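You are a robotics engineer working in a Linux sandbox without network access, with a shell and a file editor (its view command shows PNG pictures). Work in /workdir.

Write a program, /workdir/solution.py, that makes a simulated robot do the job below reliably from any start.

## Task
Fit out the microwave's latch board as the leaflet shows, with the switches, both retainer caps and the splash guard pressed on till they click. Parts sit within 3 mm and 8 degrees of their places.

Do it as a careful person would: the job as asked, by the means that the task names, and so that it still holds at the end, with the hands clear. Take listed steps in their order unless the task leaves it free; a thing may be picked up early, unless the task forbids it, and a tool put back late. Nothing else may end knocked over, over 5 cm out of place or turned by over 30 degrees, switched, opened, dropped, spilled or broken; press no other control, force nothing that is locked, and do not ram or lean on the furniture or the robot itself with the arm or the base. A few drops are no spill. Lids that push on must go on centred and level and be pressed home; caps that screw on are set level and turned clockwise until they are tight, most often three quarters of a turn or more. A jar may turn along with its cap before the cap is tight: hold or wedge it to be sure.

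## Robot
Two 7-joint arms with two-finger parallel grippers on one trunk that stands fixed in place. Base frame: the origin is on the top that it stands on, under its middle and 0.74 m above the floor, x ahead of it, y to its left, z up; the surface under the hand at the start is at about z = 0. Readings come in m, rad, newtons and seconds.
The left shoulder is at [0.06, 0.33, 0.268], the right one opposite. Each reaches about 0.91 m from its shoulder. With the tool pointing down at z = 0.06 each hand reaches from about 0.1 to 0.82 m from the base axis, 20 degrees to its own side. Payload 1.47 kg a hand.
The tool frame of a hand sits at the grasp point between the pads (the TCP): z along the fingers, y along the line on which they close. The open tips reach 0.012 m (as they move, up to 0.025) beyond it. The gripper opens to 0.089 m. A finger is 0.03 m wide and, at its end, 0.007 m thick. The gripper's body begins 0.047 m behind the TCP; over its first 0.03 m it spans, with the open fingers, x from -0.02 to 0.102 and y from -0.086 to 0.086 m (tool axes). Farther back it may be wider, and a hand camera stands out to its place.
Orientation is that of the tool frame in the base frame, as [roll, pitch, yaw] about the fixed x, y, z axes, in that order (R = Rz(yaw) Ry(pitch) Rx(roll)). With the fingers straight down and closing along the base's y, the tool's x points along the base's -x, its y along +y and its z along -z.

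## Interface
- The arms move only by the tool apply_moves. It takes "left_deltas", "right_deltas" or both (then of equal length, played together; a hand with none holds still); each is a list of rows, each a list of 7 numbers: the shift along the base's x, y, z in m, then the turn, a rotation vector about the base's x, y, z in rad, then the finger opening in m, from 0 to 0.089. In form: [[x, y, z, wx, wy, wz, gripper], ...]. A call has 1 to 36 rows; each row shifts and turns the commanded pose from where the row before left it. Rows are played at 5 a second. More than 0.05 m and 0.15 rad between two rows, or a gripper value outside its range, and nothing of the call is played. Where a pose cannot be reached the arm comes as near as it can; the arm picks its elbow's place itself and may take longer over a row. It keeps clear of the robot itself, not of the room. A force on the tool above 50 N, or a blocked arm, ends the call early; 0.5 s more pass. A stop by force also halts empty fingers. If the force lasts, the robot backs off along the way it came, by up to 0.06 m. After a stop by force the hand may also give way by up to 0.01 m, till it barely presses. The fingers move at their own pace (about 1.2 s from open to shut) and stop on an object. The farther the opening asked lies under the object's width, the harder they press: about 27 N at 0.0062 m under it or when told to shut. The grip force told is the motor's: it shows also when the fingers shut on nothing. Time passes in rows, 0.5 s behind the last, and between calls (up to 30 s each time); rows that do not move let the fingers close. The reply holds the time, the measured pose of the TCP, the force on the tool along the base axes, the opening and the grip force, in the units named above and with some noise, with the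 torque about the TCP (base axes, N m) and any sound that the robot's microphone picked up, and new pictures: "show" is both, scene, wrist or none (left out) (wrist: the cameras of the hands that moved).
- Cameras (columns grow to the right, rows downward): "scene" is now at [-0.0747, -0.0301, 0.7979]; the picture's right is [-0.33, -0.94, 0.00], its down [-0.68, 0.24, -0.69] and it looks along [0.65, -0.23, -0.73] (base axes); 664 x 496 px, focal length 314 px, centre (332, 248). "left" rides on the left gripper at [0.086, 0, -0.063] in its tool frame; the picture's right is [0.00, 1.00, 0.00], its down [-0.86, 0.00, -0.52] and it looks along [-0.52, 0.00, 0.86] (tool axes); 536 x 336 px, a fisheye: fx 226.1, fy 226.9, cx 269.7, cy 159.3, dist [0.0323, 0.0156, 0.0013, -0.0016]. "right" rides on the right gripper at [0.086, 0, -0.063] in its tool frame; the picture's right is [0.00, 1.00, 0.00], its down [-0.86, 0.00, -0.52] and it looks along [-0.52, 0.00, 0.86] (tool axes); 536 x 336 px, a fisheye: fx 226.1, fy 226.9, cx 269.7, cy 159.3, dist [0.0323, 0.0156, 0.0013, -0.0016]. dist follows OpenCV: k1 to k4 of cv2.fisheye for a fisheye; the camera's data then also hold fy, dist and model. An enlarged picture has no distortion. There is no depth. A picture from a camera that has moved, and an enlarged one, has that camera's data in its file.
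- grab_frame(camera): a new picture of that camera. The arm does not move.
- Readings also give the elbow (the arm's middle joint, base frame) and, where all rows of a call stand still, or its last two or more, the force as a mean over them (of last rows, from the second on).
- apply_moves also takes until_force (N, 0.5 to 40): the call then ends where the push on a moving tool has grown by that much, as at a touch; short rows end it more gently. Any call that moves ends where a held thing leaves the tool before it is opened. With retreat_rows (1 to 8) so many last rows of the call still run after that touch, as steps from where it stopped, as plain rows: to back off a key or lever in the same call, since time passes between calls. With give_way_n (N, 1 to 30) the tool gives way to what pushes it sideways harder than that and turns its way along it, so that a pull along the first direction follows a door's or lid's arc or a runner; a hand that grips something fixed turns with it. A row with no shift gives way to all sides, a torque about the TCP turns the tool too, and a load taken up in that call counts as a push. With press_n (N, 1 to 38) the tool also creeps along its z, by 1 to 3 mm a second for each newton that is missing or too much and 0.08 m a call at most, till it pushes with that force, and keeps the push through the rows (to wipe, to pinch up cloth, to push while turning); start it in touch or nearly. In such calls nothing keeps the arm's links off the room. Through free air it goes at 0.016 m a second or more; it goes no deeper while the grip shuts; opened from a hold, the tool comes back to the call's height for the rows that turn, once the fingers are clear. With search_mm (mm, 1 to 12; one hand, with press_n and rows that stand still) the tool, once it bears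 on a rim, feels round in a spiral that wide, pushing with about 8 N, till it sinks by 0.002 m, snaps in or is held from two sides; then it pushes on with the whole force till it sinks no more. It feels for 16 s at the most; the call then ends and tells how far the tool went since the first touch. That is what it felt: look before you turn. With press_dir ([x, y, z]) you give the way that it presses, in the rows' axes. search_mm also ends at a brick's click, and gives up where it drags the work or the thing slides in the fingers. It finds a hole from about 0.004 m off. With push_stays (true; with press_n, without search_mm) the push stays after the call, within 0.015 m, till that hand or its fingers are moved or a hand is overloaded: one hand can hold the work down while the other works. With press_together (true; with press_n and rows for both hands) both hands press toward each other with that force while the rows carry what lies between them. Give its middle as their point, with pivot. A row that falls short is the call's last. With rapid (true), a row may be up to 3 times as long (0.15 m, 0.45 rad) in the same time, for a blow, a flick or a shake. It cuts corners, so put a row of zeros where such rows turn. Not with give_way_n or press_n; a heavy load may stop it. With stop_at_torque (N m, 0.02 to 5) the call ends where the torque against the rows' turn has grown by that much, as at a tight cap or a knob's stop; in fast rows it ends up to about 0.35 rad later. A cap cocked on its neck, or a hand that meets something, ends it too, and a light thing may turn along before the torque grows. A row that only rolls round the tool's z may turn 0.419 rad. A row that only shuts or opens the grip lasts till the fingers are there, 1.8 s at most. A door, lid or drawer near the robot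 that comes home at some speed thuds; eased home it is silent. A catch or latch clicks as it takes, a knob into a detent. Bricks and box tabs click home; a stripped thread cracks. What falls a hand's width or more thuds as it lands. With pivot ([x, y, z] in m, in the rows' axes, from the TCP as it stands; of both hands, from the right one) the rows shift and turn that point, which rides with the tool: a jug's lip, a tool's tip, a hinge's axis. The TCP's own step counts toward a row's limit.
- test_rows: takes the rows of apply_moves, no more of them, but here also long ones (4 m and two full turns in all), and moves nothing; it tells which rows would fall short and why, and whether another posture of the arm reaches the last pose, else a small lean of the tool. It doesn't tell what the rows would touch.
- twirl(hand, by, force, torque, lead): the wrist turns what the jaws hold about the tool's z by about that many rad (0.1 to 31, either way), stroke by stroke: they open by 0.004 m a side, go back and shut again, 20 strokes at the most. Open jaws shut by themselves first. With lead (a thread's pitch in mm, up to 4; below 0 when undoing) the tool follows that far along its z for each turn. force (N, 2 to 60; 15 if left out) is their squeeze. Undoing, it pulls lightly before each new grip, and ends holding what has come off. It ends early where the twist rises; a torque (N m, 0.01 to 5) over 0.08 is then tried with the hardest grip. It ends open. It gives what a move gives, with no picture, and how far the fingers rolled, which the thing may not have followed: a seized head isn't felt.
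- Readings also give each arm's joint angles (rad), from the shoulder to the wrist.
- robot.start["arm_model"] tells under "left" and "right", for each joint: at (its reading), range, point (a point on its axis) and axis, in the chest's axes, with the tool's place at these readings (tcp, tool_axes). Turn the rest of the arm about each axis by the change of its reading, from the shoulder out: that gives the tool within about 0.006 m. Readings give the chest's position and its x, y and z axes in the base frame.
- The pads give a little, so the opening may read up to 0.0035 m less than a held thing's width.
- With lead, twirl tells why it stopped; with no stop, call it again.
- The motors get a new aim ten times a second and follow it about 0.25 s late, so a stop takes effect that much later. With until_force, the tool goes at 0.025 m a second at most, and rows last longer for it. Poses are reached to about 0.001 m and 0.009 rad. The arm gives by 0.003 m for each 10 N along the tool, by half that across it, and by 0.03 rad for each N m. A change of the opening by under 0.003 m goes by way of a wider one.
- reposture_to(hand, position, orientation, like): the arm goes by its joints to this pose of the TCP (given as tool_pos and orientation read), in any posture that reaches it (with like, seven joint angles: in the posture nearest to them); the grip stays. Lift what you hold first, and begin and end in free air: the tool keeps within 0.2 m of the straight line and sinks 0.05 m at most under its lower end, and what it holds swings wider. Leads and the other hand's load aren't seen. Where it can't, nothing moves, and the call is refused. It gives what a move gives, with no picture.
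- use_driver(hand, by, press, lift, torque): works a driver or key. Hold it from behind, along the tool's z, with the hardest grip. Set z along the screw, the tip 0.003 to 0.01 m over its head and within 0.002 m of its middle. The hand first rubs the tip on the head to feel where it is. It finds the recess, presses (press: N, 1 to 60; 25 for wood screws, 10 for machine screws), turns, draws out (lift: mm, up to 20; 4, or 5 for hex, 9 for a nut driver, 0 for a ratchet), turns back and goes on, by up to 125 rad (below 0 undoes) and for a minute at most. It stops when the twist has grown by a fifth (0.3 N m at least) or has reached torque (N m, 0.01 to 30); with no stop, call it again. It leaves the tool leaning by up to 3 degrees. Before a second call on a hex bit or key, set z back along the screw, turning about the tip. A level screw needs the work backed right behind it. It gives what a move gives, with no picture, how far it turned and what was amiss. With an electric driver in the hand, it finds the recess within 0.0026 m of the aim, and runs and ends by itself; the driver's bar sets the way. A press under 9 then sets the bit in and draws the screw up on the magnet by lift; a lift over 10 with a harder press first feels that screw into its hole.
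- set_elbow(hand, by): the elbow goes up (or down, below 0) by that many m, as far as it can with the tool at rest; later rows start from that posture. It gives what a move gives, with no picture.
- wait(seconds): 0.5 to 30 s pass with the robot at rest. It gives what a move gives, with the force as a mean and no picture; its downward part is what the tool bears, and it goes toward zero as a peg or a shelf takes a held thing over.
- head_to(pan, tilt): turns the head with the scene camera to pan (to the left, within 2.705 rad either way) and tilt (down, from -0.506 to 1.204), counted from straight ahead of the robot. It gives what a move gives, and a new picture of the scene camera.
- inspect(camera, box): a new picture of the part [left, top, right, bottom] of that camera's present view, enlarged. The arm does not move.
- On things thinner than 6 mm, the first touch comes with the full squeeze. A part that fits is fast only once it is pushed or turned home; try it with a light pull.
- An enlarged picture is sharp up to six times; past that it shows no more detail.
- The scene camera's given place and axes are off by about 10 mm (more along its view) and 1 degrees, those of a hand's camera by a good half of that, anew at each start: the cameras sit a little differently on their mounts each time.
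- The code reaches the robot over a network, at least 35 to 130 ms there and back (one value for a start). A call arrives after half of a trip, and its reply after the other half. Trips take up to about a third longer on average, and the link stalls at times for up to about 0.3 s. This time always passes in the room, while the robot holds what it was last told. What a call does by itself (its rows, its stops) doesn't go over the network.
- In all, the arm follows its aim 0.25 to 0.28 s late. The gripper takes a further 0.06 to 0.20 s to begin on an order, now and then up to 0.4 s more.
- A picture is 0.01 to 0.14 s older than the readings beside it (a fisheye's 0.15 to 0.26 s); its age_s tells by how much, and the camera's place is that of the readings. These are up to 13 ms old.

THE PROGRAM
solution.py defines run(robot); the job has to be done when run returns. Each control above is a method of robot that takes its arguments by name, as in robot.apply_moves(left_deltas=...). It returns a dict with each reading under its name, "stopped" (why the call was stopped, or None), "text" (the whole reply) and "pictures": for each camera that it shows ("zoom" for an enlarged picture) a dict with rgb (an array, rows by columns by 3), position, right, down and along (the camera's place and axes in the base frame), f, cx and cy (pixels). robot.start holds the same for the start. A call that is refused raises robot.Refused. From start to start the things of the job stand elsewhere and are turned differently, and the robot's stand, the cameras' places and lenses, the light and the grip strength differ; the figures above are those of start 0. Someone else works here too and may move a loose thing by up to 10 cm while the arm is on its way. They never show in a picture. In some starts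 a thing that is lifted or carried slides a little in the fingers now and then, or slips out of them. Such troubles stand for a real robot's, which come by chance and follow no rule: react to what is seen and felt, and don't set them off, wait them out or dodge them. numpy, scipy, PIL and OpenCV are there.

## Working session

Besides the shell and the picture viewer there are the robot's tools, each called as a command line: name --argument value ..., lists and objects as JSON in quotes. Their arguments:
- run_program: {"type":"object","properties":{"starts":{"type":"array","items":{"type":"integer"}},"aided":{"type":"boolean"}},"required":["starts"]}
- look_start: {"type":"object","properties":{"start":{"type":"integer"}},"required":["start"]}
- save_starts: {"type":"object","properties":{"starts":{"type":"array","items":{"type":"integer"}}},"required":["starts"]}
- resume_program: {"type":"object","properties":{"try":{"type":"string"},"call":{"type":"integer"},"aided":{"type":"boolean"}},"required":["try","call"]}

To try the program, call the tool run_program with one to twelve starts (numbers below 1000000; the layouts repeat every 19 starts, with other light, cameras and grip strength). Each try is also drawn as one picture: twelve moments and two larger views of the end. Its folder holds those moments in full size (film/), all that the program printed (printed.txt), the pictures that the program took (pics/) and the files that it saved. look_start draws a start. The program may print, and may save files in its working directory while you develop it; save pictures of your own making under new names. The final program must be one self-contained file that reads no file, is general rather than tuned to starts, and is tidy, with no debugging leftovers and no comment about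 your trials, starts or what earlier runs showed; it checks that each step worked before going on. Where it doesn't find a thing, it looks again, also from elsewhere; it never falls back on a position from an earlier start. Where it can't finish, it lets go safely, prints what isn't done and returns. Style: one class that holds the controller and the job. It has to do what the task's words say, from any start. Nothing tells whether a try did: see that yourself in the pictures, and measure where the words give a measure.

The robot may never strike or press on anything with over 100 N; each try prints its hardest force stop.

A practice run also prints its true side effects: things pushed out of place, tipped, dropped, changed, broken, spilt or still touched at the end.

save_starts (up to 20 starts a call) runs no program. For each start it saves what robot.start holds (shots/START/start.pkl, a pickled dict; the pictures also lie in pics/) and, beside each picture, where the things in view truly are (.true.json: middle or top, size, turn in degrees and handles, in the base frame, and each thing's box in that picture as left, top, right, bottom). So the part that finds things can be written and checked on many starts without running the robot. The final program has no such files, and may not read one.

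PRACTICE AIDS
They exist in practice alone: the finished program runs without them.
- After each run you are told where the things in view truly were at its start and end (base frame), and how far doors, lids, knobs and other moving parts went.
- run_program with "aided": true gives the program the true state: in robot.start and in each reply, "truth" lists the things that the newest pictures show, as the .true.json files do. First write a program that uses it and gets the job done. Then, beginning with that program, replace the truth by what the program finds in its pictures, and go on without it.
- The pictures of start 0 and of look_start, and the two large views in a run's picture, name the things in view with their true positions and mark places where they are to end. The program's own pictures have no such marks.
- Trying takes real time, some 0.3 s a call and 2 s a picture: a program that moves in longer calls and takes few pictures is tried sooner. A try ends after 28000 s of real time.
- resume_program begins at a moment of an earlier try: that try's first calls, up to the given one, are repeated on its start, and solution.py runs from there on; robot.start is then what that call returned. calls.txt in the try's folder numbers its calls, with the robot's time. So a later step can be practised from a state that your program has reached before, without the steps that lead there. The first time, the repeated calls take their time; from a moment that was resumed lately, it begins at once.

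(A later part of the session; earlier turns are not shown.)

```bash
cd /workdir && cat src/c_vision.py src/d_parts.py
```

```text
# ---------------------------------------------------------------- pictures

def camera_of(picture):
    axes = np.array([picture["right"], picture["down"], picture["along"]]).T
    return pose(picture["position"], Rotation.from_matrix(axes).as_matrix())


def view_of(picture, camera, tool=None, opening=None):
    """A picture without distortion, with its camera's pose and the pose of the hand that bears it."""
    image = np.asarray(picture["rgb"], np.float32)
    return Record(image=cv2.GaussianBlur(image, (0, 0), 0.8), camera=camera, focal=picture["f"],
                  centre=np.array([picture["cx"], picture["cy"]]), tool=tool, opening=opening)


def project(view, points):
    local = (points - view.camera[:3, 3]) @ view.camera[:3, :3]
    return local[..., :2] / np.maximum(local[..., 2:], 1e-3) * view.focal + view.centre


def rays(view, pixels):
    flat = (pixels - view.centre) / view.focal
    return unit(np.concatenate([flat, np.ones_like(flat[..., :1])], -1) @ view.camera[:3, :3].T)


def on_level(view, pixels, height):
    """Where the rays through these pixels meet a level plane."""
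    eye, way = view.camera[:3, 3], rays(view, pixels)
    return eye + way * (height - eye[2]) / np.minimum(way[..., 2:], -1e-3)


def fisheye_pixel(lens, local):
    off_axis = np.hypot(local[0], local[1]) + 1e-9
    theta = np.arctan2(off_axis, local[2])
    bent = theta * np.polyval([*lens["dist"][::-1], 1], theta ** 2)
    return np.array([lens["cx"], lens["cy"]]) + np.array([lens["f"], lens["fy"]]) * bent * local[:2] / off_axis


def in_picture(view, pixels, margin=0):
    return ((pixels >= margin) & (pixels < np.array(view.image.shape[1::-1]) - 1 - margin)).all(-1)


def sample(image, pixels):
    """The image's values at an array of pixel places, interpolated."""
    flat = pixels.reshape(-1, 2).astype(np.float32)
    padded = np.resize(flat, (len(flat) // 1024 + 1, 1024, 2))
    values = cv2.remap(image, padded, None, cv2.INTER_LINEAR, borderMode=cv2.BORDER_REPLICATE)
    return values.reshape(-1, *image.shape[2:])[:len(flat)].reshape(*pixels.shape[:-1], *image.shape[2:])


def behind_hand(view, points):
    """Which of the points the camera's own hand hides."""
    if view.tool is None:
        return np.zeros(len(points), bool)
    into_tool = inverse(view.tool)
    hand = finger_shape(view.opening, view.opening) + HAND_BODY[:1]
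    return hidden(hand, apply(into_tool, points), apply(into_tool, view.camera[:3, 3]))


def level_grid(frame, lo, hi, step):
    """A grid of base points in the xy plane of a frame; rows run along its x, columns along its y."""
    x, y = np.meshgrid(*(np.arange(a, b + step / 2, step) for a, b in zip(lo, hi)), indexing="ij")
    return apply(frame, np.stack([x, y, 0 * x], -1))


def normal_steps(view, points, tangents):
    """The pixels of points on edges, and the unit steps across those edges in the picture."""
    pixels = project(view, points)
    along = unit(project(view, points + 0.1 * MM * tangents) - pixels)
    return pixels, along[..., ::-1] * [1, -1]


def edge_contrast(view, points, tangents, step=1.0):
    """How much the colour changes across the edges at these points."""
    pixels, across = normal_steps(view, points, tangents)
    change = sample(view.image, pixels + step * across) - sample(view.image, pixels - step * across)
    return np.linalg.norm(change, axis=-1) * in_picture(view, pixels)


def match_edges(thing, where, view, reach):
    """For each visible edge sample of a model, the nearest strong edge within reach pixels."""
    edges = visible_edges(thing, apply(inverse(where), view.camera[:3, 3]))
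    points = apply(where, edges.place)
    pixels, across = normal_steps(view, points, edges.tangent @ where[:3, :3].T)
    keep = in_picture(view, pixels, reach + 3) & ~behind_hand(view, points)
    pixels, across = pixels[keep], across[keep]
    offsets = np.arange(-reach - 1.5, reach + 1.6, 0.5)
    line = pixels[:, None] + offsets[:, None] * across[:, None]
    along = across[:, None, ::-1] * [1, -1]
    profile = sum(sample(view.image, line + k * along) for k in (-1.5, 0, 1.5)) / 3
    slope = np.linalg.norm(profile[:, 2:] - profile[:, :-2], axis=2)
    left, middle, right = slope[:, :-2], slope[:, 1:-1], slope[:, 2:]
    offsets = offsets[2:-2]
    merit = middle * ((middle >= right) & (middle > left)) * np.exp(-(offsets / reach) ** 2)
    best = np.arange(len(pixels)), merit.argmax(1)
    curve = np.minimum(left[best] - 2 * middle[best] + right[best], -1e-6)
    found = merit[best] > 0
    miss = offsets[best[1]] + 0.25 * (left[best] - right[best]) / curve * found
    return Record(place=edges.place[keep], across=across, hit=pixels + miss[:, None] * across,
                  miss=miss, strength=middle[best] * found, rim=edges.rim[keep])


def edge_misses(view, where, match):
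    return ((project(view, apply(where, match.place)) - match.hit) * match.across).sum(1)


def robust_step(misses, state, trust, spread, scale, rounds=3):
    """Refines a state so that misses(state) is small; spread is each entry's prior deviation."""
    prior = np.diag(3 / np.asarray(spread, float) ** 2)
    start, first = state, misses(state)
    slopes = np.stack([(misses(state + 1e-6 * e) - first) / 1e-6 for e in np.eye(len(state))], 1)
    for _ in range(rounds):
        miss = first + slopes @ (state - start)
        weight = trust / (1 + (miss / scale) ** 2)
        state = state - np.linalg.solve(slopes.T @ (slopes * weight[:, None]) + prior,
                                        slopes.T @ (weight * miss) + prior @ state)
    return state


def fit_edges(thing, where, views, reaches, spread, about=None):
    """Moves a model's pose till its edges lie on those of the pictures.

    The reaches are lengths on the thing. The pose shifts and turns along the axes of the frame about.
    """
    about = where if about is None else about
    rest = inverse(about) @ where
    state = np.zeros(6)
    for reach in reaches:
        where = about @ twist(state) @ rest
        sizes = [reach * v.focal / np.linalg.norm(where[:3, 3] - v.camera[:3, 3]) + 1 for v in views]
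        matches = [match_edges(thing, where, v, size) for v, size in zip(views, sizes)]
        trust = np.concatenate([np.minimum(m.strength / 8, 1) ** 2 for m in matches])

        def misses(s):
            return np.concatenate([edge_misses(v, about @ twist(s) @ rest, m) for v, m in zip(views, matches)])

        state = robust_step(misses, state, trust, spread, max(0.6, np.mean(sizes) / 4))
    return about @ twist(state) @ rest


# ---------------------------------------------------------------- finding the board and the stand

def match_board(view, around, reach, yaws, step, margin):
    """The board's likeliest level pose near a point, and how well the picture fits it (1 at best)."""
    outline = FIXTURE[0].hi[:2] + margin
    flat = level_grid(pose(), -outline, outline, step)
    template = np.zeros(flat.shape, np.float32) + (120, 125, 120)
    for shape, colour in ((JOB_BOARD, (75, 105, 135)), (FIXTURE, (60, 62, 70)), (PLATE, (220, 210, 190))):
        template[((flat >= shape[0].lo) & (flat <= shape[0].hi))[..., :2].all(-1)] = colour
    template = cv2.GaussianBlur(template.astype(np.float32), (0, 0), 1)
    best = (-1, None)
    for yaw in yaws:
        points = level_grid(pose(around, yaw * EZ), -outline - reach, outline + reach, step)
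        image = sample(view.image, project(view, points))
        _, score, _, (column, row) = cv2.minMaxLoc(cv2.matchTemplate(image, template, cv2.TM_CCOEFF_NORMED))
        if score > best[0]:
            corner = pose(points[row, column], yaw * EZ)
            best = (score, corner @ pose([*outline, 0]))
    return best


def match_board_closely(view, board):
    """Where the board seems to be in a hand camera's view, whose height may be off too."""
    yaws = np.arctan2(board[1, 0], board[0, 0]) + np.arange(-4, 4.1, 1.6) * DEG
    return max((match_board(view, board[:3, 3] + lift * EZ, 0.05, yaws, 1.5 * MM, 0.006)
                for lift in np.arange(-24, 25, 4) * MM), key=lambda found: found[0])


def stand_lines():
    """Points and tangents along the edges of the stand that show from above and behind."""
    points, tangents = [], []
    side, top, back = STAND_HALF_WIDTH * EY, np.array([-STAND_LEAN, 0, STAND_HEIGHT]), -STAND_DEPTH * EX
    lines = [(-side, side), (top - side, top + side), (back - side, back + side)]
    lines += [(s, s + end) for s in (side, -side) for end in (top, back)]
    for a, b in lines:
        points.append(np.linspace(a, b, 18)[1:-1])
        tangents.append(np.tile(unit(b - a), (16, 1)))
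    return np.vstack(points), np.vstack(tangents)


def match_stand(view, board):
    """The leaflet stand's likeliest pose behind the board, and the share of its edges that show."""
    points, tangents = stand_lines()
    lo, hi, steps = np.array([-0.2, -0.3, -0.15]), np.array([-0.05, 0.3, 0.15]), np.array([6 * MM, 8 * MM, 0.025])
    for width in (2.0, 1.0):
        trials = grid(lo / steps, hi / steps, 1) * steps
        scores = np.zeros(len(trials))
        for yaw in np.unique(trials[:, 2]):
            these = trials[:, 2] == yaw
            turned = board @ pose(-PLATE_HEIGHT * EZ, yaw * EZ)
            moved = apply(turned, points) + ((trials[these] * [1, 1, 0]) @ board[:3, :3].T)[:, None]
            contrast = edge_contrast(view, moved, tangents @ turned[:3, :3].T, width)
            scores[these] = np.minimum(contrast / 40, 1).mean(1)
        best = trials[scores.argmax()]
        lo, hi, steps = best - 1.5 * steps, best + 1.5 * steps, steps / 3
    return scores.max(), board @ pose([best[0], best[1], -PLATE_HEIGHT], best[2] * EZ)


def fit_mount(found, mount, board, board_is_free):
    """Fits a hand camera's mount, its focal length and the board's pose to (view, rough board pose) pairs.

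    Each view's pose may also be off a little by itself, as the readings are.
    """
    views = [v for v, _ in found]
    focals = [v.focal for v in views]
    loose = [0.03, 0.03, 0.0004, 0.0005, 0.0005, 0.1] if board_is_free else [1e-4] * 6
    spread = [0.008] * 3 + [0.015] * 3 + loose + [0.002] + ([0.2 * MM] * 3 + [0.001] * 3) * len(views)

    def place(state):
        for k, view in enumerate(views):
            view.camera = view.tool @ twist(state[13 + 6 * k:]) @ mount @ twist(state)
            view.focal = focals[k] * (1 + state[12])
        return board @ twist(state[6:])

    marks = grid(PLATE[0].lo * [1, 1, 0], PLATE[0].hi, 0.04)
    seen = [project(v, apply(where, marks)) for v, where in found]

    def mark_misses(state):
        where = place(state)
        return np.concatenate([(project(v, apply(where, marks)) - s).ravel() for v, s in zip(views, seen)])

    state = np.zeros(len(spread))
    for _ in range(2):
        state = robust_step(mark_misses, state, 0.1, spread, 8)
    for reach in (12, 9, 7, 5, 3, 2, 2):
        matches = [match_edges(BOARD, place(state), v, reach) for v in views]

        def misses(state):
            where = place(state)
            return np.concatenate([edge_misses(v, where, m) for v, m in zip(views, matches)])

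        trust = np.concatenate([np.minimum(m.strength / 20, 1) ** 2 for m in matches])
        state = robust_step(misses, state, trust / 4, spread, max(0.4, reach / 4))
    return mount @ twist(state), 1 + state[12], place(state), np.median(np.abs(misses(state)))


# ---------------------------------------------------------------- finding the parts

JOB_BOARD_TINT, PLATE_TINT = (0.75, 0.875, 1.02), (1.6, 1.55, 1.5)
SHADES = np.float32([[1, 0, -1], [-0.5, 1, -0.5], [1 / 3, 1 / 3, 1 / 3]]).T


def tinted(view):
    """The view with its purple cast brought out, which tells the guard and the floor from the mat."""
    purple = view.image @ np.float32([2, -4, 2])
    return Record(**{**vars(view), "image": np.dstack([view.image, cv2.GaussianBlur(purple, (0, 0), 1)])})


def match_table_edge(views, board):
    """A frame on the table's far edge, with x pointing off the table."""
    line = np.linspace(-0.4 * EY, 0.4 * EY, 60)
    views = [tinted(v) for v in views]

    def contrast(frame):
        return np.median(np.max([edge_contrast(v, apply(frame, line), frame[:3, 1], 2.5) for v in views], 0))

    return max((board @ pose([x, 0, -PLATE_HEIGHT], yaw * EZ)
                for x, yaw in product(np.arange(0.175, 0.4, 0.003), np.arange(-0.06, 0.061, 0.01))), key=contrast)


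def colour_masks(view, place, covers=()):
    """Where each of the parts' colours shows in a view, and where such a colour could not be told.

    The colours are taken relative to the mat's. Covers are (shape, pose) pairs to be disregarded.
    """
    size = view.image.shape[1::-1]
    pixels = (grid((0, 0), np.array(size) // 4 - 1, 1) + 0.5) * size / (np.array(size) // 4) - 0.5
    floor, eye = on_level(view, pixels, 0), view.camera[:3, 3]

    def behind(shape, frame):
        return hidden(shape, apply(inverse(frame), floor), apply(inverse(frame), eye))

    def full(flags):
        coarse = flags.reshape(size[0] // 4, size[1] // 4).T.astype(np.uint8)
        return cv2.resize(cv2.dilate(coarse, np.ones((3, 3))), size, interpolation=cv2.INTER_NEAREST) > 0

    sight = floor + (eye - floor) * np.minimum(np.arange(0, STAND_HEIGHT, 0.02) / eye[2], 1)[:, None, None]
    blind = behind_hand(view, floor) | (stand_distance(apply(inverse(place.stand), sight)).min(0) < 0.008)
    for shape, frame in covers:
        blind |= behind(shape, frame)
    plate, fixture = behind(PLATE, place.board), behind(FIXTURE, place.board)
    dull = blind | (fixture & ~plate) | (apply(inverse(place.table_edge), floor)[:, 0] > -2 * MM)
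    shades = np.log(cv2.GaussianBlur(view.image, (0, 0), 1) + 3) @ SHADES
    tints = np.where(plate[:, None], PLATE_TINT, np.where(behind(JOB_BOARD, place.board)[:, None], JOB_BOARD_TINT, 1))
    mat = np.median((sample(shades, pixels) - np.log(tints) @ SHADES)[~dull | dull.all()], 0)
    warmth, greenness, light = np.moveaxis(shades - mat, -1, 0)
    neutral = (np.abs(warmth) < 0.2) & (np.abs(greenness) < 0.1)
    purple = neutral & (cv2.blur(greenness, (3, 3)) < -0.016)
    blind, dull = full(blind), full(dull)
    tests = dict(red=((greenness < -0.17) & (warmth > 0.1), blind),
                 green=((greenness > 0.22) & (warmth < 0.25), blind),
                 yellow=((greenness > 0.17) & (warmth > 0.6), blind),
                 blue=((warmth < -0.5) & (light > -1.5), blind),
                 black=((purple & (light < -0.1)) | (neutral & (light < -0.6)) | ((light < -0.85) & (warmth < 0.2)), dull),
                 grey=(purple, dull))
    return {name: (shows & ~unknown, unknown) for name, (shows, unknown) in tests.items()}


def blobs(mask, thinnest, gap=3):
    """The outlines of a mask's patches, with small gaps closed and without what is thinner than so many pixels."""
    mask = mask.astype(np.uint8)
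    for operation, size in ((cv2.MORPH_CLOSE, gap), (cv2.MORPH_OPEN, thinnest)):
        mask = cv2.morphologyEx(mask, operation, cv2.getStructuringElement(cv2.MORPH_ELLIPSE, (int(size) | 1,) * 2))
    return [c[:, 0].astype(np.float32) for c in cv2.findContours(mask, cv2.RETR_EXTERNAL, cv2.CHAIN_APPROX_NONE)[0]]


def sightings(view, place, covers=()):
    """The patches in a view that may be parts, with their colours, places, areas and outlines."""
    masks, found = colour_masks(view, place, covers), []
    pixel = MM * view.focal / np.linalg.norm(place.board[:3, 3] - view.camera[:3, 3])
    for colour, (mask, unknown) in masks.items():
        thinnest, least, most = dict(grey=(12, 2200, 9000), black=(6, 60, 1500)).get(colour, (3, 90, 2500))
        for pixels in blobs(mask, thinnest * pixel, 4 * pixel):
            level = next((z for z in (PLATE_HEIGHT, 0.012)
                          if ground_room(place.board, on_level(view, pixels.mean(0), z - MM)) < 0), 0)
            outline = on_level(view, pixels, level + (0.014 if colour == "grey" else 0.006))
            flat = (outline[:, :2] / MM).astype(np.float32)
            area, (middle, sides, turn) = cv2.contourArea(flat), cv2.minAreaRect(flat)
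            if least < area < most and (100 < max(sides) < 230) == (colour == "grey"):
                found.append(Record(colour=colour, spot=np.r_[np.array(middle) * MM, outline[0, 2]],
                                    area=area * MM ** 2, outline=outline, name=None, where=None, doubtful=False,
                                    yaw=turn * DEG + (sides[0] > sides[1]) * np.pi / 2))
    return found


def merge_sightings(found):
    """One sighting for each patch; dark patches on the guard or on a coloured part are doubtful."""
    kept = []
    for new in sorted(found, key=lambda f: (f.colour == "black", -f.area)):
        on = [old.colour for old in kept
              if cv2.pointPolygonTest(cv2.convexHull(old.outline[:, :2].astype(np.float32)), new.spot[:2], True) > -2 * MM]
        new.doubtful = new.colour == "black" and bool(on)
        if new.colour not in on:
            kept.append(new)
    return kept


def touching_planes(view, outline, unknown):
    """The outward normals and offsets of planes through the eye that touch an outline."""
    hull = cv2.approxPolyDP(cv2.convexHull(outline), 1.5, True)[:, 0]
    sides = np.roll(hull, -1, 0) - hull
    sides = sides[np.argsort(-np.linalg.norm(sides, axis=1))[:6]]
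    ways = np.vstack([[heading(a)[:2] for a in np.arange(12) * 30 * DEG], unit(sides[:, ::-1] * [1, -1])])
    touch = outline[(outline @ ways.T).argmax(0)]
    sure = in_picture(view, touch, 2) & (sample(unknown.astype(np.float32), touch + 3 * ways) == 0)
    normals = unit(np.cross(rays(view, touch + ways[:, ::-1] * [-1, 1]), rays(view, touch)))[sure]
    return np.column_stack([normals, normals @ view.camera[:3, 3]])


def fit_hull(hull, planes, around):
    """Poses in which a convex hull touches the planes, the best first."""
    middle, size = (hull.max(0) + hull.min(0)) / 2, np.linalg.norm(np.ptp(hull, axis=0))
    hull, normals, offsets = hull - middle, planes[:, :3], planes[:, 3]
    turns = Rotation.random(500, random_state=1)
    places = around + np.random.default_rng(1).normal(0, 4 * MM, (len(turns), 3))
    for scale, kept in zip(np.geomspace(size / 5, 0.7 * MM, 12), np.linspace(500, 150, 12).astype(int)):
        corner = hull @ turns.as_matrix().transpose(0, 2, 1)
        corner = np.take_along_axis(corner, (normals @ corner.transpose(0, 2, 1)).argmax(2)[..., None], 1)
        miss = offsets - ((corner + places[:, None]) * normals).sum(2)
        slopes = np.concatenate([np.broadcast_to(normals, corner.shape), np.cross(corner, normals)], 2)
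        weighted = slopes.transpose(0, 2, 1) / (1 + (miss / scale) ** 2)[:, None]
        damping = np.diag([0.1] * 3 + [(2 * scale) ** 2] * 3)
        step = np.linalg.solve(weighted @ slopes + damping, weighted @ miss[..., None])[..., 0]
        order = np.argsort(np.log1p((miss / scale) ** 2).sum(1))[:kept]
        places, turns = (places + step[:, :3])[order], (Rotation.from_rotvec(step[:, 3:]) * turns)[order]
    return [pose(p, turn) @ pose(-middle) for p, turn in zip(places, turns.as_matrix())]


def edge_support(thing, where, views):
    """The share of a model's visible edge samples that lie on edges of the pictures."""
    shares = []
    for view in views:
        pixel = 0.5 * MM * view.focal / np.linalg.norm(where[:3, 3] - view.camera[:3, 3])
        match = match_edges(thing, where, view, pixel + 2)
        shares.append(np.minimum(match.strength / 5, 1) * np.exp(-(match.miss / (0.6 * pixel + 0.7)) ** 2))
    shares = np.concatenate(shares)
    return shares.sum() / (len(shares) + 30)


def ground_room(board, points):
    """How far points are from the table, the job board and the latch board."""
    return np.minimum(points[..., 2], distance(JOB_BOARD + FIXTURE[:1] + PLATE, apply(inverse(board), points)))


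def silhouette(kind, where, view):
    """The pixels that a part's coloured body covers."""
    covered = np.zeros(view.image.shape[:2], np.uint8)
    for points in kind.lumps:
        pixels = np.clip(project(view, apply(where, points)), -4000, 4000).round().astype(np.int32)
        cv2.fillConvexPoly(covered, cv2.convexHull(pixels), 1)
    return covered > 0


def apart(kind, a, b):
    """How far apart the corners of a part are in two poses; a round part's spin does not count."""
    marks = kind.model.corners * ([0, 0, 1] if kind.round else 1)
    return np.linalg.norm(apply(a, marks) - apply(b, marks), axis=1).max()


def patches_of(kind, views, place, around, covers=()):
    """In each view, the patch of a part's colour that is nearest to a point."""
    patches = []
    for view in views:
        mask, unknown = colour_masks(view, place, covers)[kind.colour]
        pixel = view.focal / np.linalg.norm(around - view.camera[:3, 3])
        outlines = [c for c in blobs(mask, kind.thinnest * pixel)
                    if cv2.contourArea(c) > 0.15 * kind.area * pixel ** 2]
        if outlines:
            outline = min(outlines, key=lambda c: np.linalg.norm(c.mean(0) - project(view, around)))
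            inside = cv2.fillPoly(np.zeros(mask.shape, np.uint8), [outline.astype(np.int32)], 1) > 0
            patches.append(Record(view=view, outline=outline, inside=inside, unknown=unknown))
    return patches


def patch_overlap(kind, where, patches):
    """How well a part's silhouettes cover the patches (1 at best)."""
    pairs = [(silhouette(kind, where, p.view) & ~p.unknown, p.inside) for p in patches]
    return sum(np.count_nonzero(a & b) / np.count_nonzero(a | b) for a, b in pairs) / max(len(pairs), 1)


def sharpened(kind, views):
    return [tinted(v) for v in views] if kind.colour == "grey" else views


def set_on_ground(kind, where, board):
    """A pose that is nearly level, or nearly on the ground, is taken to be so."""
    centre = pose(apply(where, kind.middle[:3, 3]))
    level = centre @ pose(turn=swing(where[:3, 2], EZ * np.sign(where[2, 2]))) @ inverse(centre) @ where
    for guess in (level, where):
        room = ground_room(board, apply(guess, kind.model.corners)).min()
        change = apply(guess, kind.hull) - apply(where, kind.hull)
        if max(np.abs(change).max(), abs(room)) < 1.6 * MM:
            return shifted(guess, -room * EZ)
    return where


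def search_pose(kind, views, place, around, covers=()):
    """The pose of a part near a point, how well it fits the views (1 at best), and its lead over other poses."""
    patches = patches_of(kind, views, place, around, covers)
    planes = [touching_planes(p.view, p.outline, p.unknown) for p in patches]
    if len(planes) < 2 or sum(map(len, planes)) < 16:
        return None, 0, 0
    views = sharpened(kind, views)

    def overlap(where):
        return patch_overlap(kind, where, patches)

    def merit(where):
        sunk = -ground_room(place.board, apply(where, kind.model.corners)).min()
        return (2 * edge_support(kind.model, where, views) + overlap(where)) / 3 - 20 * max(0, sunk - 2 * MM)

    def refined(guesses, reaches):
        fits = [fit_edges(kind.model, g, views, np.array(reaches) * MM, [3 * MM] * 3 + [0.2] * 3, g @ kind.middle)
                for g in guesses]
        return sorted(((merit(where), where) for where in fits), key=lambda fit: -fit[0])

    def distinct(poses, count):
        kept = []
        for where in poses:
            if len(kept) < count and all(apart(kind, where @ f, k) > 3 * MM for k in kept for f in kind.alike):
                kept.append(where)
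        return kept

    guesses = sorted(distinct(fit_hull(kind.hull, np.vstack(planes), around), 20), key=overlap, reverse=True)
    centre, length = apply(guesses[0], kind.middle[:3, 3]), guesses[0][:3, 1]
    across = unit(np.cross(length, EZ))
    level = pose(centre, np.array([across, length, np.cross(across, length)]).T)
    rolled = [level @ pose(turn=end * EZ) @ pose(turn=roll * EY) @ inverse(kind.middle)
              for end, roll in product((0, np.pi), np.arange(16) * np.pi / 8)]
    fits = refined(distinct(guesses[:5] + rolled, 40), (3.5, 2.2))
    fits = refined(distinct([where for _, where in fits], 6), (2.0, 1.2))
    fits = refined([where @ flip for where in distinct([where for _, where in fits], 2) for flip in kind.flips],
                   (1.2, 0.7, 0.4))
    best, where = fits[0]
    rivals = [m for m, other in fits if all(apart(kind, other @ f, where) > 4 * MM for f in kind.same)]
    if kind.round and abs(where[2, 2]) < 0.99:
        across = unit(np.cross(where[:3, 2], EZ))
        where = pose(where[:3, 3], np.array([across, np.cross(where[:3, 2], across), where[:3, 2]]).T)
    return set_on_ground(kind, where, place.board), best, best - max(rivals, default=0)
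```

```bash
cd /workdir && cat src/e_grips.py src/m_motion.py
```

```text
# ---------------------------------------------------------------- the kinds of part and their grips

STEEPEST_LEAN = 62 * DEG


def pinch(centre, axis, width, weakness=0.0):
    """Two opposite faces of a part that the pads can hold."""
    return Record(centre=np.array(centre) * MM, axis=np.array(axis, float), width=width * MM, weakness=weakness)


def grip_on(place, approach, sideways=0.0, depth=0.0):
    """The tool's pose in the part's frame, with the pinch so far off the pad's middle and behind its tip."""
    turn = np.array([np.cross(place.axis, approach), place.axis, approach]).T
    weakness = place.weakness + 0.1 * abs(sideways) / 0.012 + 0.2 * max(0, 1 - depth / 0.006)
    return Record(tool=pose(place.centre, turn) @ pose([-sideways, 0, depth - tip_reach(place.width)]),
                  width=place.width, weakness=weakness)


def both_ways(places):
    return [Record(**{**vars(p), "axis": sign * p.axis}) for p in places for sign in (1, -1)]


def kind_of(shape, colour, area, pinches, depth, snaps=True, flips=(), alike=0, same=0, is_round=False):
    """A kind of part. It is mounted by its first pinch (a round one by any level pinch), so deep behind the tips.

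    Half turns about the flips' axes are easily mistaken: the first ones keep the outline alike, or all the same.
    """
    body = [s for s in solids(shape) if s.paint == "body"]
    hull = corners(body)
    size = np.linalg.norm(np.ptp(hull, axis=0))
    middle = pose((hull.max(0) + hull.min(0)) / 2)
    turns = [middle @ pose(turn=np.pi * axis) @ inverse(middle) for axis in (0 * EX, *flips)]
    inner = grid(hull.min(0), hull.max(0), MM)
    mounting = [p for p in pinches if p.axis[2] == 0] if is_round else pinches[:1]
    return Record(
        model=model(shape, 0.7 * MM + size / 75), hull=hull, lumps=[corners([s]) for s in body],
        points=skin(shape, 1.5 * MM + size / 100), size=size, middle=middle, colour=colour, area=area * MM ** 2,
        thinnest=MM + size / 35, mass=inner[distance(shape, inner) <= 0].mean(0), round=is_round, snaps=snaps,
        flips=turns, alike=turns[:alike + 1], same=turns[:same + 1], pinches=both_ways(pinches),
        mounting=[grip_on(p, -EZ, 0, depth * MM) for p in both_ways(mounting)],
        bounds=[block(hull.min(0) - 2.5 * MM, hull.max(0) + 2.5 * MM)])


SWITCH_PINCHES = [pinch((1, 2, 5.05), EX, 17.95), pinch((1, 7, 5.05), EX, 17.95), pinch((0, 4.4, 5.05), EY, 36.75),
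                  pinch((0, 0, 5.05), EZ, 10.1), pinch((0, 8, 5.05), EZ, 10.1)]
SWITCH_PINCHES += [pinch((x, y, 5.05), EZ, 10.1, 0.5) for x, y in product((-6, 6), (-11, 0, 11))]
SWITCH_PINCHES += [pinch((1, 3.8, z), EX, 17.95, 0.5) for z in (3, 7.1)] + [pinch((0, -10, 5.05), EX, 15.9, 0.5)]
SHORT_PINCHES = [pinch((0, 0, 4.75), EX, 14.1), pinch((0, -11.6, 4.5), EY, 37.35), pinch((0, 0, 4.75), EZ, 9.5),
                 pinch((-5.45, -26.1, 4.25), EX, 18.9), pinch((0, -25, 4.25), EZ, 8.5),
                 pinch((-10, -26.1, 4.25), EY, 6.2, 0.5), pinch((0, -15, 4.25), EX, 8, 0.5)]
SHORT_PINCHES += [pinch((0, 0, z), EX, 14.1, 0.5) for z in (2, 7.5)]
LONG_PINCHES = [pinch((0, 0, 4.75), EX, 14.1), pinch((0, 0, 4.25), EY, 74), pinch((0, 0, 4.75), EZ, 9.5)]
LONG_PINCHES += [p for y in (-33, 33) for p in (pinch((-5.4, y, 4.25), EX, 18.8), pinch((0, y, 4.25), EZ, 8.5, 0.7))]
CAP_PINCHES = [pinch((0, 0, 5.5), heading(a * DEG), 14.8) for a in range(0, 180, 20)] + [pinch((0, 0, 5.75), EZ, 11.5)]
GUARD_PINCHES = [pinch((-0.4, 0, 21), EX, 6.6), pinch((0, 0, 13.65), EX, 27.2), pinch((9, 0, 13.65), EZ, 2.7),
                 pinch((-12.8, 0, 5), EX, 1.6), pinch((-0.4, 0, 21), EY, 50),
                 pinch((0, 0, 7.65), unit(np.array([27.2, 0, 14.7])), 30.9, 0.6)]
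GUARD_PINCHES += [pinch((-0.55, y, 4), EY, 11.1, 0.7) for y in (-36, 36)]
KINDS = {colour: kind_of(SWITCH, colour, 500, SWITCH_PINCHES, 3.0, flips=(EX, EY, EZ), alike=3)
         for colour in ("black", "red", "blue")}
KINDS.update(yellow=kind_of(SHORT_LEVER, "yellow", 450, SHORT_PINCHES, 2.7, snaps=False),
             green=kind_of(LONG_LEVER, "green", 1000, LONG_PINCHES, 2.7, snaps=False, flips=(EX,), alike=1, same=1),
             cap=kind_of(CAP, "black", 210, CAP_PINCHES, 3.0, flips=(EX,), alike=1, is_round=True),
             guard=kind_of(GUARD, "grey", 5500, GUARD_PINCHES, 4.0, flips=(EZ,)))

# The leaflet's steps: each part and the place of its frame on the latch board, in millimetres.
STEPS = [(name, (-15.1, y - 4.0, 0)) for name, y in zip(("black", "red", "blue"), STATIONS)]
STEPS += [(name, (14, y, 0)) for name, y in zip(("yellow", "green"), LEVER_POSTS)]
STEPS += [("cap", (14, y, 10.7)) for y in LEVER_POSTS] + [("guard", (-17.15, 0, 0))]
NAMES = dict(black="black switch", red="red switch", blue="blue switch", yellow="yellow lever",
             green="green lever", cap="retainer cap", guard="splash guard")


@lru_cache
def all_grips(name):
    grips = []
    for place, turn in product(KINDS[name].pinches, np.arange(0, 360, 10) * DEG):
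        approach = pose(turn=turn * place.axis)[:3, :3] @ (EY if place.axis[2] else EZ)
        grips += [grip_on(place, approach, sideways * MM, depth * MM)
                  for sideways, depth in product((0, -7, 7, -12.5, 12.5), (2.5, 4.5, 7))]
    return grips


def grip_fits(kind, grip):
    """Whether the hand touches nothing of the part but the pinched faces."""
    points = apply(inverse(grip.tool), kind.points)
    hand = finger_shape(grip.width, grip.width + 6 * MM) + HAND_BODY[:1]
    beside = np.abs(points[:, 1]) > grip.width / 2 + 0.3 * MM
    return (distance(hand, points[beside]) > 1.6 * MM).all() and (distance(HAND_BODY, points) > 0.01).all()


@lru_cache
def hand_corners(opening_mm):
    return corners(HAND_BODY + finger_shape(opening_mm * MM - 0.006, opening_mm * MM))


@lru_cache
def hand_cover(width, gap):
    """The hand's shape and points on it, with the fingers sweeping a gap on either side of a part."""
    shape = finger_shape(width, width + 2 * gap) + HAND_BODY
    return Record(shape=shape, points=np.vstack([skin(shape[:4], 3.5 * MM), skin(shape[4:], 0.02)]))


@lru_cache
def toppling(name):
    """The directions in a part that point down when it stands on an edge or a face.

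    With each comes the direction that points down once it has toppled, and the worst tilt that may be left.
    """
    points = KINDS[name].model.corners - KINDS[name].mass
    hull, downs = ConvexHull(points), [-EZ]
    normals = hull.equations[:, :3]
    arcs = [np.linspace(a, b, int(angle(a, b) / 0.06) + 2) for a, near in zip(normals, hull.neighbors) for b in normals[near]]
    for down in sorted(unit(np.vstack(arcs)), key=lambda way: (points @ way).max()):
        if (np.array(downs) @ down).max() < np.cos(3 * DEG):
            downs.append(down)
    downs = np.array(downs)
    heights, near = (downs @ points.T).max(1), downs @ downs.T > np.cos(11 * DEG)
    lower = np.where(near, heights, np.inf).argmin(1)
    for _ in range(6):
        lower = lower[lower]
    tilts = np.where(near, np.arccos(np.clip(-downs[lower, 2], -1, 1)), 0).max(1)
    gentle = heights - heights[lower] < 0.012
    return downs[gentle], downs[lower][gentle], tilts[gentle]


def turning_plans(name, where):
    """Pairs of a grip and the part's downward direction at release, those that right it best first."""
    kind, (downs, rests, tilts) = KINDS[name], toppling(name)
    reach = (downs @ kind.model.corners.T).max(1)
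    fall = np.arccos(np.clip((downs * rests).sum(1), -1, 1))
    stays = (rests @ where[2, :3] < -np.cos(15 * DEG)) & (tilts > 20 * DEG)
    plans = []
    for grip in all_grips(name):
        lean = np.arccos(np.clip(-where[2, :3] @ grip.tool[:3, 2], -1, 1))
        hand = apply(grip.tool, hand_corners(round(grip.width / MM) + 6)) if lean < STEEPEST_LEAN else None
        if hand is not None and apply(where, hand)[:, 2].min() > MM:
            leans = np.arccos(np.clip(downs @ grip.tool[:3, 2], -1, 1))
            costs = (tilts + 0.7 * fall ** 2 + 0.25 * (leans ** 2 + lean ** 2) + grip.weakness
                     + 0.5 * np.abs(downs @ grip.tool[:3, 1]) + stays)
            costs[(leans > STEEPEST_LEAN) | ((downs @ hand.T).max(1) > reach - 0.8 * MM)] = np.inf
            best = costs.argmin()
            if np.isfinite(costs[best]):
                plans.append(Record(cost=costs[best], grip=grip, down=downs[best], rest=rests[best], tilt=tilts[best]))
    return sorted(plans, key=lambda plan: plan.cost)


# ---------------------------------------------------------------- the controller and the job

HANDS = ("left", "right")
TRAVEL_HEIGHT = 0.11
CLUTTER_HEIGHT = 0.058
SAFE_GAP = 0.010


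def fail(reason):
    raise RuntimeError(reason)


class LatchBoardJob:
    """Drives both arms and the cameras through the steps of the leaflet."""

    def __init__(self, robot):
        self.robot = robot
        self.readings = robot.start
        self.hands = HANDS
        self.done = self.clicks = self.troubles = 0
        self.board = self.stand = self.table_edge = self.scene = None
        self.parts, self.false_spots, self.laid_spots, self.failed_grips = [], [], [], []
        self.scene_fix = np.eye(4)
        chest = pose(robot.start["chest position"], np.array(robot.start["chest axes"]).T)
        self.arms = {}
        for hand in HANDS:
            data = robot.start["arm_model"][hand]
            self.arms[hand] = Record(
                chest=chest, points=np.array(data["point"]), axes=unit(np.array(data["axis"])),
                zero=np.array(data["at"]), limits=np.array(data["range"]),
                tool=pose(data["tcp"], Rotation.from_matrix(np.array(data["tool_axes"]).T).as_matrix()),
                shoulder=apply(chest, np.array(data["point"][0])), side=1 if hand == "left" else -1,
                lens=robot.start["pictures"][hand], mount=CAMERA_MOUNT, zoom=1.0, opening=OPEN, load=None)

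    # ------------------------------------------------------------ readings and moves

    def tool(self, hand):
        turn = Rotation.from_euler("xyz", self.readings[hand + "_orientation"])
        return pose(self.readings[hand + "_tool_pos"], turn.as_matrix())

    def joints(self, hand):
        return np.array(self.readings[hand + "_joint angles"])

    def width(self, hand):
        return self.readings[hand + "_gripper_width"]

    def force(self, hand):
        return np.array(self.readings[hand + "_ft_force"])

    def note(self, reply):
        self.readings = reply
        heard = str(reply.get("heard", ""))
        self.clicks += heard.count("snap") - heard.count("pop")
        return reply["stopped"]

    def play(self, hand, steps, opening=None, rest=0, **options):
        """Plays six-number steps and some rows of rest; returns why the arm stopped early, or None."""
        arm = self.arms[hand]
        arm.opening = arm.opening if opening is None else float(np.clip(opening, 0, OPEN))
        rows = [[*map(float, step), arm.opening] for step in [*steps, *np.zeros((rest, 6))]]
        for first in range(0, len(rows), 36):
            stopped = self.note(self.robot.apply_moves(**{hand + "_deltas": rows[first:first + 36]}, **options))
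            if stopped:
                return stopped
        return None

    def move(self, hand, goal, stride=0.03, **options):
        """Moves the tool straight to a pose near by."""
        tool = self.tool(hand)
        step = np.r_[goal[:3, 3] - tool[:3, 3], turn_between(tool, goal)]
        count = int(max(np.linalg.norm(step[:3]) / stride, np.linalg.norm(step[3:]) / 0.12)) + 1
        return self.play(hand, [step / count] * count, **options)

    def feel_to(self, hand, goal, force=3):
        """Moves slowly toward a pose till the tool touches something; returns how far it stays short."""
        for _ in range(4):
            start = self.tool(hand)[:3, 3]
            stopped = self.move(hand, goal, stride=3 * MM, until_force=force)
            if not stopped:
                return 0.0
            short = np.linalg.norm(goal[:3, 3] - self.tool(hand)[:3, 3])
            if short < 5 * MM or np.linalg.norm(self.tool(hand)[:3, 3] - start) < 1.5 * MM:
                break
        return short

    def azimuth(self, hand, position):
        ahead = position - self.arms[hand].shoulder
        return np.arctan2(ahead[1], ahead[0])

    def hand_points(self, hand, tool):
        arm = self.arms[hand]
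        points = hand_skin(round(max(arm.opening, self.width(hand)) / MM / 4 + 0.5) * 4)
        if arm.load is not None:
            points = np.vstack([points, apply(arm.load.where, arm.load.kind.model.corners)])
        return apply(tool, points)

    def stand_room(self, points):
        return stand_distance(apply(inverse(self.stand), points))

    def hand_room(self, hand, tool):
        return self.stand_room(self.hand_points(hand, tool)).min()

    def arm_room(self, hand, joints):
        """How far the arm is from the leaflet stand and from the things on the table."""
        centres, radii = arm_balls(self.arms[hand], joints)
        gaps = np.minimum(self.stand_room(centres), centres[:, 2] - 0.03)
        return (gaps - radii).min()

    def posture(self, hand, goal, onward=()):
        """Joint angles for a pose from which rows can go on through further poses safely, or None."""
        arm, ahead = self.arms[hand], self.azimuth(hand, goal[:3, 3])
        spin = wrap(yaw_and_lean(goal)[0] - ahead)
        joints = solve_arm(arm, [-arm.side * ahead, 0.1, 0, 2.2, 0, 0.85, arm.side * spin], goal)
        swivel = np.array([1, 0, -1, 0, 0, 0, 0])
        best, most = None, SAFE_GAP
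        while joints is not None and most < 0.03 and joints[0] < 1.8:
            trail = [joints]
            for tool in onward:
                trail.append(None if trail[-1] is None else solve_arm(arm, trail[-1], tool))
            if trail[-1] is not None:
                room = min(self.arm_room(hand, q) for q in (joints - 0.25 * swivel, *trail))
                if room > most:
                    best, most = joints, room + 3 * MM
            joints = solve_arm(arm, joints + 0.3 * swivel, goal, first_free=1)
        return best

    def sweep_is_clear(self, hand, start, end):
        """Whether the arm can go straight by its joints from one posture to another."""
        way = np.linspace(start, end, int(np.abs(end - start).max() / 0.15) + 5)
        tools = [arm_frames(self.arms[hand], q)[2] for q in way]
        track = np.array([tool[:3, 3] for tool in tools])
        stray = np.linalg.norm(track[:, None] - np.linspace(track[0], track[-1], 20), axis=2).min(1)
        if stray.max() > 0.18 or track[:, 2].min() < track[[0, -1], 2].min() - 0.04:
            return False
        rooms = np.array([[self.arm_room(hand, q), self.hand_room(hand, tool),
                           self.hand_points(hand, tool)[:, 2].min() - CLUTTER_HEIGHT]
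                          for q, tool in zip(way, tools)])
        return (rooms >= np.minimum([SAFE_GAP, SAFE_GAP, 4 * MM], rooms[[0, -1]].min(0) - 2 * MM)).all()

    def stopovers(self, hand, here, goal):
        """Upright poses above and between two poses, and in front of the stand, the nearest first."""
        start, end, front = here[:3, 3], goal[:3, 3], apply(self.board, 0.08 * EX)
        spins = [np.clip(wrap(yaw_and_lean(t)[0] - self.azimuth(hand, t[:3, 3])), -2.5, 2.5) for t in (goal, here)]
        spots = [(start + end) / 2, start, end, front]
        spots += [np.array([front[0], p[1], 0]) for p in spots[:3]]
        places = [np.array([p[0], p[1], z]) for p, z in product(spots, (0.16, 0.24, 0.33))]
        places.sort(key=lambda p: np.linalg.norm(p - start) + np.linalg.norm(p - end))
        return [tool_pose(p, self.azimuth(hand, p) + spin) for p, spin in product(places, spins)]

    def route(self, hand, goal, end):
        """The (pose, joint angles) stops on a safe way to a posture, or None."""
        here = self.joints(hand)
        if self.sweep_is_clear(hand, here, end):
            return [(goal, end)]
        reached, near_end = [(here, [])], []
        for stop in self.stopovers(hand, self.tool(hand), goal):
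            like = self.posture(hand, stop) if self.hand_room(hand, stop) > SAFE_GAP else None
            if like is None:
                continue
            way = next((way for q, way in reached if self.sweep_is_clear(hand, q, like)), None)
            to_end = self.sweep_is_clear(hand, like, end)
            if way is None:
                near_end += [(stop, like)] * bool(to_end)
                continue
            way = way + [(stop, like)]
            last = [] if to_end else next(([s] for s in near_end if self.sweep_is_clear(hand, like, s[1])), None)
            if last is not None:
                return way + last + [(goal, end)]
            reached.append((like, way))
        return None

    def rise(self, hand):
        """Lifts a hand that is down among the things straight up out of them."""
        lack = CLUTTER_HEIGHT - self.hand_points(hand, self.tool(hand))[:, 2].min()
        if lack > 3 * MM:
            stopped = self.move(hand, shifted(self.tool(hand), (lack + 5 * MM) * EZ), stride=0.012)
            if stopped:
                fail(f"the {hand} hand could not be lifted: {stopped}")

    def set_opening(self, hand, opening):
        """Moves the fingers and waits till they are there."""
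        if abs(self.arms[hand].opening - min(opening, OPEN)) > 0.1 * MM:
            self.play(hand, [], opening, rest=2)

    def reposture(self, hand, goal, like):
        """Takes the arm by its joints to a pose; False if the robot refuses."""
        orientation = Rotation.from_matrix(goal[:3, :3]).as_euler("xyz")
        try:
            stopped = self.note(self.robot.reposture_to(hand=hand, position=goal[:3, 3].tolist(),
                                                        orientation=orientation.tolist(), like=like.tolist()))
        except self.robot.Refused:
            return False
        if stopped:
            fail(f"the {hand} arm was stopped on its way: {stopped}")
        return True

    def reach(self, hand, goal, onward=()):
        """Takes the tool through free air to the goal; False if there is no safe way."""
        end = self.posture(hand, goal, onward)
        if end is None:
            return False
        self.rise(hand)
        stops = self.route(hand, goal, end)
        return stops is not None and all(self.reposture(hand, *stop) for stop in stops)

    def travel(self, hand, goal, onward=()):
        if not self.reach(hand, goal, onward):
            fail(f"the {hand} arm has no safe way")

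    def park(self, hand):
        """Takes a hand out of the head camera's view and out of the other hand's way."""
        side = self.arms[hand].side
        place = np.array([0.38, 0.5 * side, 0.30])
        if np.linalg.norm(self.tool(hand)[:3, 3] - place) > 0.02:
            spin = np.clip(side * self.joints(hand)[6], -2.1, 2.1)
            self.travel(hand, tool_pose(place, self.azimuth(hand, place) + spin))

    # ------------------------------------------------------------ cameras

    def window(self, hand, tool, target, radius):
        """The box of the hand camera's picture that shows a ball, or None if the ball is out of view."""
        arm = self.arms[hand]
        local = apply(inverse(tool @ arm.mount), target)
        middle = fisheye_pixel(arm.lens, local)
        size = np.array(arm.lens["rgb"].shape[1::-1])
        half = np.clip(arm.lens["f"] * np.arctan(radius / np.linalg.norm(local)), 42, 0.45 * size[1])
        inside = np.clip(middle, half + 1, size - half - 1)
        if np.abs(inside - middle).max() > 0.35 * half:
            return None
        return [int(v) for v in (*(inside - half), *(inside + half))]

    def look(self, hand, target, radius):
        """An enlarged picture of the hand's camera round a target."""
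        self.note(self.robot.wait(seconds=0.5))
        arm, tool = self.arms[hand], self.tool(hand)
        window = self.window(hand, tool, target, radius) or fail("the target is out of the camera's view")
        picture = self.robot.inspect(camera=hand, box=window)["pictures"]["zoom"]
        view = view_of(picture, tool @ arm.mount, tool, self.width(hand))
        view.focal *= arm.zoom
        return view

    def viewpoints(self, hand, target, radius, wishes):
        """For each wish (shift, yaw, lean), goes to the nearest pose that can see the target."""
        self.set_opening(hand, OPEN)
        ahead = self.azimuth(hand, target)
        if self.arms[hand].side * self.joints(hand)[6] > 0:
            wishes = wishes[::-1]
        for shift, yaw, lean in wishes:
            options = sorted(product((0, 0.04, 0.08, 0.13), np.arange(8) * 45 * DEG, (0, -0.4, 0.4, -0.8, 0.8)),
                             key=lambda o: o[0] + 0.08 * abs(o[2]))
            for away, toward, turned in [o for o in options if o[0] or not o[1]]:
                tool = tool_pose(target + shift + away * heading(ahead + toward), ahead + yaw + turned, lean)
                if (self.can_see(hand, tool, target, radius) and self.hand_room(hand, tool) > SAFE_GAP
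                        and self.reach(hand, tool)):
                    yield self.look(hand, target, radius)
                    break

    def can_see(self, hand, tool, target, radius):
        view = Record(tool=tool, camera=tool @ self.arms[hand].mount, opening=OPEN)
        near = target + min(0.6 * radius, 0.025) * np.array([EX, -EX, EY, -EY, 0 * EZ])
        sight = np.linspace(target, view.camera[:3, 3], 12)
        return (self.window(hand, tool, target, radius) is not None and not behind_hand(view, near).any()
                and self.stand_room(sight).min() > 0)

    def scene_view(self, picture):
        return view_of(picture, self.scene_fix @ camera_of(picture))

    def find_board(self):
        """Finds the latch board and the leaflet stand with the head camera."""
        for pan in (self.readings["head pan, tilt"][0], 0.0, -0.5, 0.5):
            reply = self.robot.head_to(pan=float(pan), tilt=0.95)
            self.note(reply)
            self.scene = reply["pictures"]["scene"]
            view = self.scene_view(self.scene)
            score, board = match_board(view, [0.45, 0, PLATE_HEIGHT], 0.45, np.arange(-180, 180, 6) * DEG, 5 * MM, 0.06)
            yaws = np.arctan2(board[1, 0], board[0, 0]) + np.arange(-5, 5.1, 0.5) * DEG
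            _, board = match_board(view, board[:3, 3], 0.02, yaws, 2 * MM, 0.03)
            shown, stand = match_stand(view, board)
            if score > 0.62 and shown > 0.5:
                self.board, self.stand = board, stand
                return
        fail("the board and its leaflet were not found")

    def calibrate(self, hand, lift):
        """Measures how the hand's camera is mounted and, with the first hand, where the board is."""
        arm, first = self.arms[hand], hand == self.hands[0]
        ahead = heading(self.azimuth(hand, self.board[:3, 3]))
        left = np.cross(EZ, ahead)
        wishes = [(0.12 * EZ + 0.03 * left, -2.0, 0 * EZ), (0.11 * EZ - 0.06 * left, -0.7, 0.3 * ahead),
                  (0.13 * EZ + 0.03 * ahead, 0.0, 0 * EZ), (0.11 * EZ + 0.06 * left, 0.7, -0.3 * ahead),
                  (0.12 * EZ - 0.03 * left, 2.0, 0 * EZ)]
        wishes = [(shift + lift * EZ, yaw, lean) for shift, yaw, lean in (wishes if first else wishes[::2])]
        views = list(self.viewpoints(hand, self.board[:3, 3], 0.14, wishes))
        found = [(v, *match_board_closely(v, self.board)) for v in views]
        found = [(v, where) for v, score, where in found if score > 0.5]
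        if len(found) < (3 if first else 2):
            fail(f"the {hand} camera does not see the board")
        mount, zoom, board, miss = fit_mount(found, arm.mount, self.board, first)
        if miss > 0.6:
            fail(f"the {hand} camera could not be calibrated")
        arm.mount, arm.zoom = mount, arm.zoom * zoom
        correction = board @ inverse(self.board)
        self.board, self.stand, self.scene_fix = board, correction @ self.stand, correction @ self.scene_fix
```

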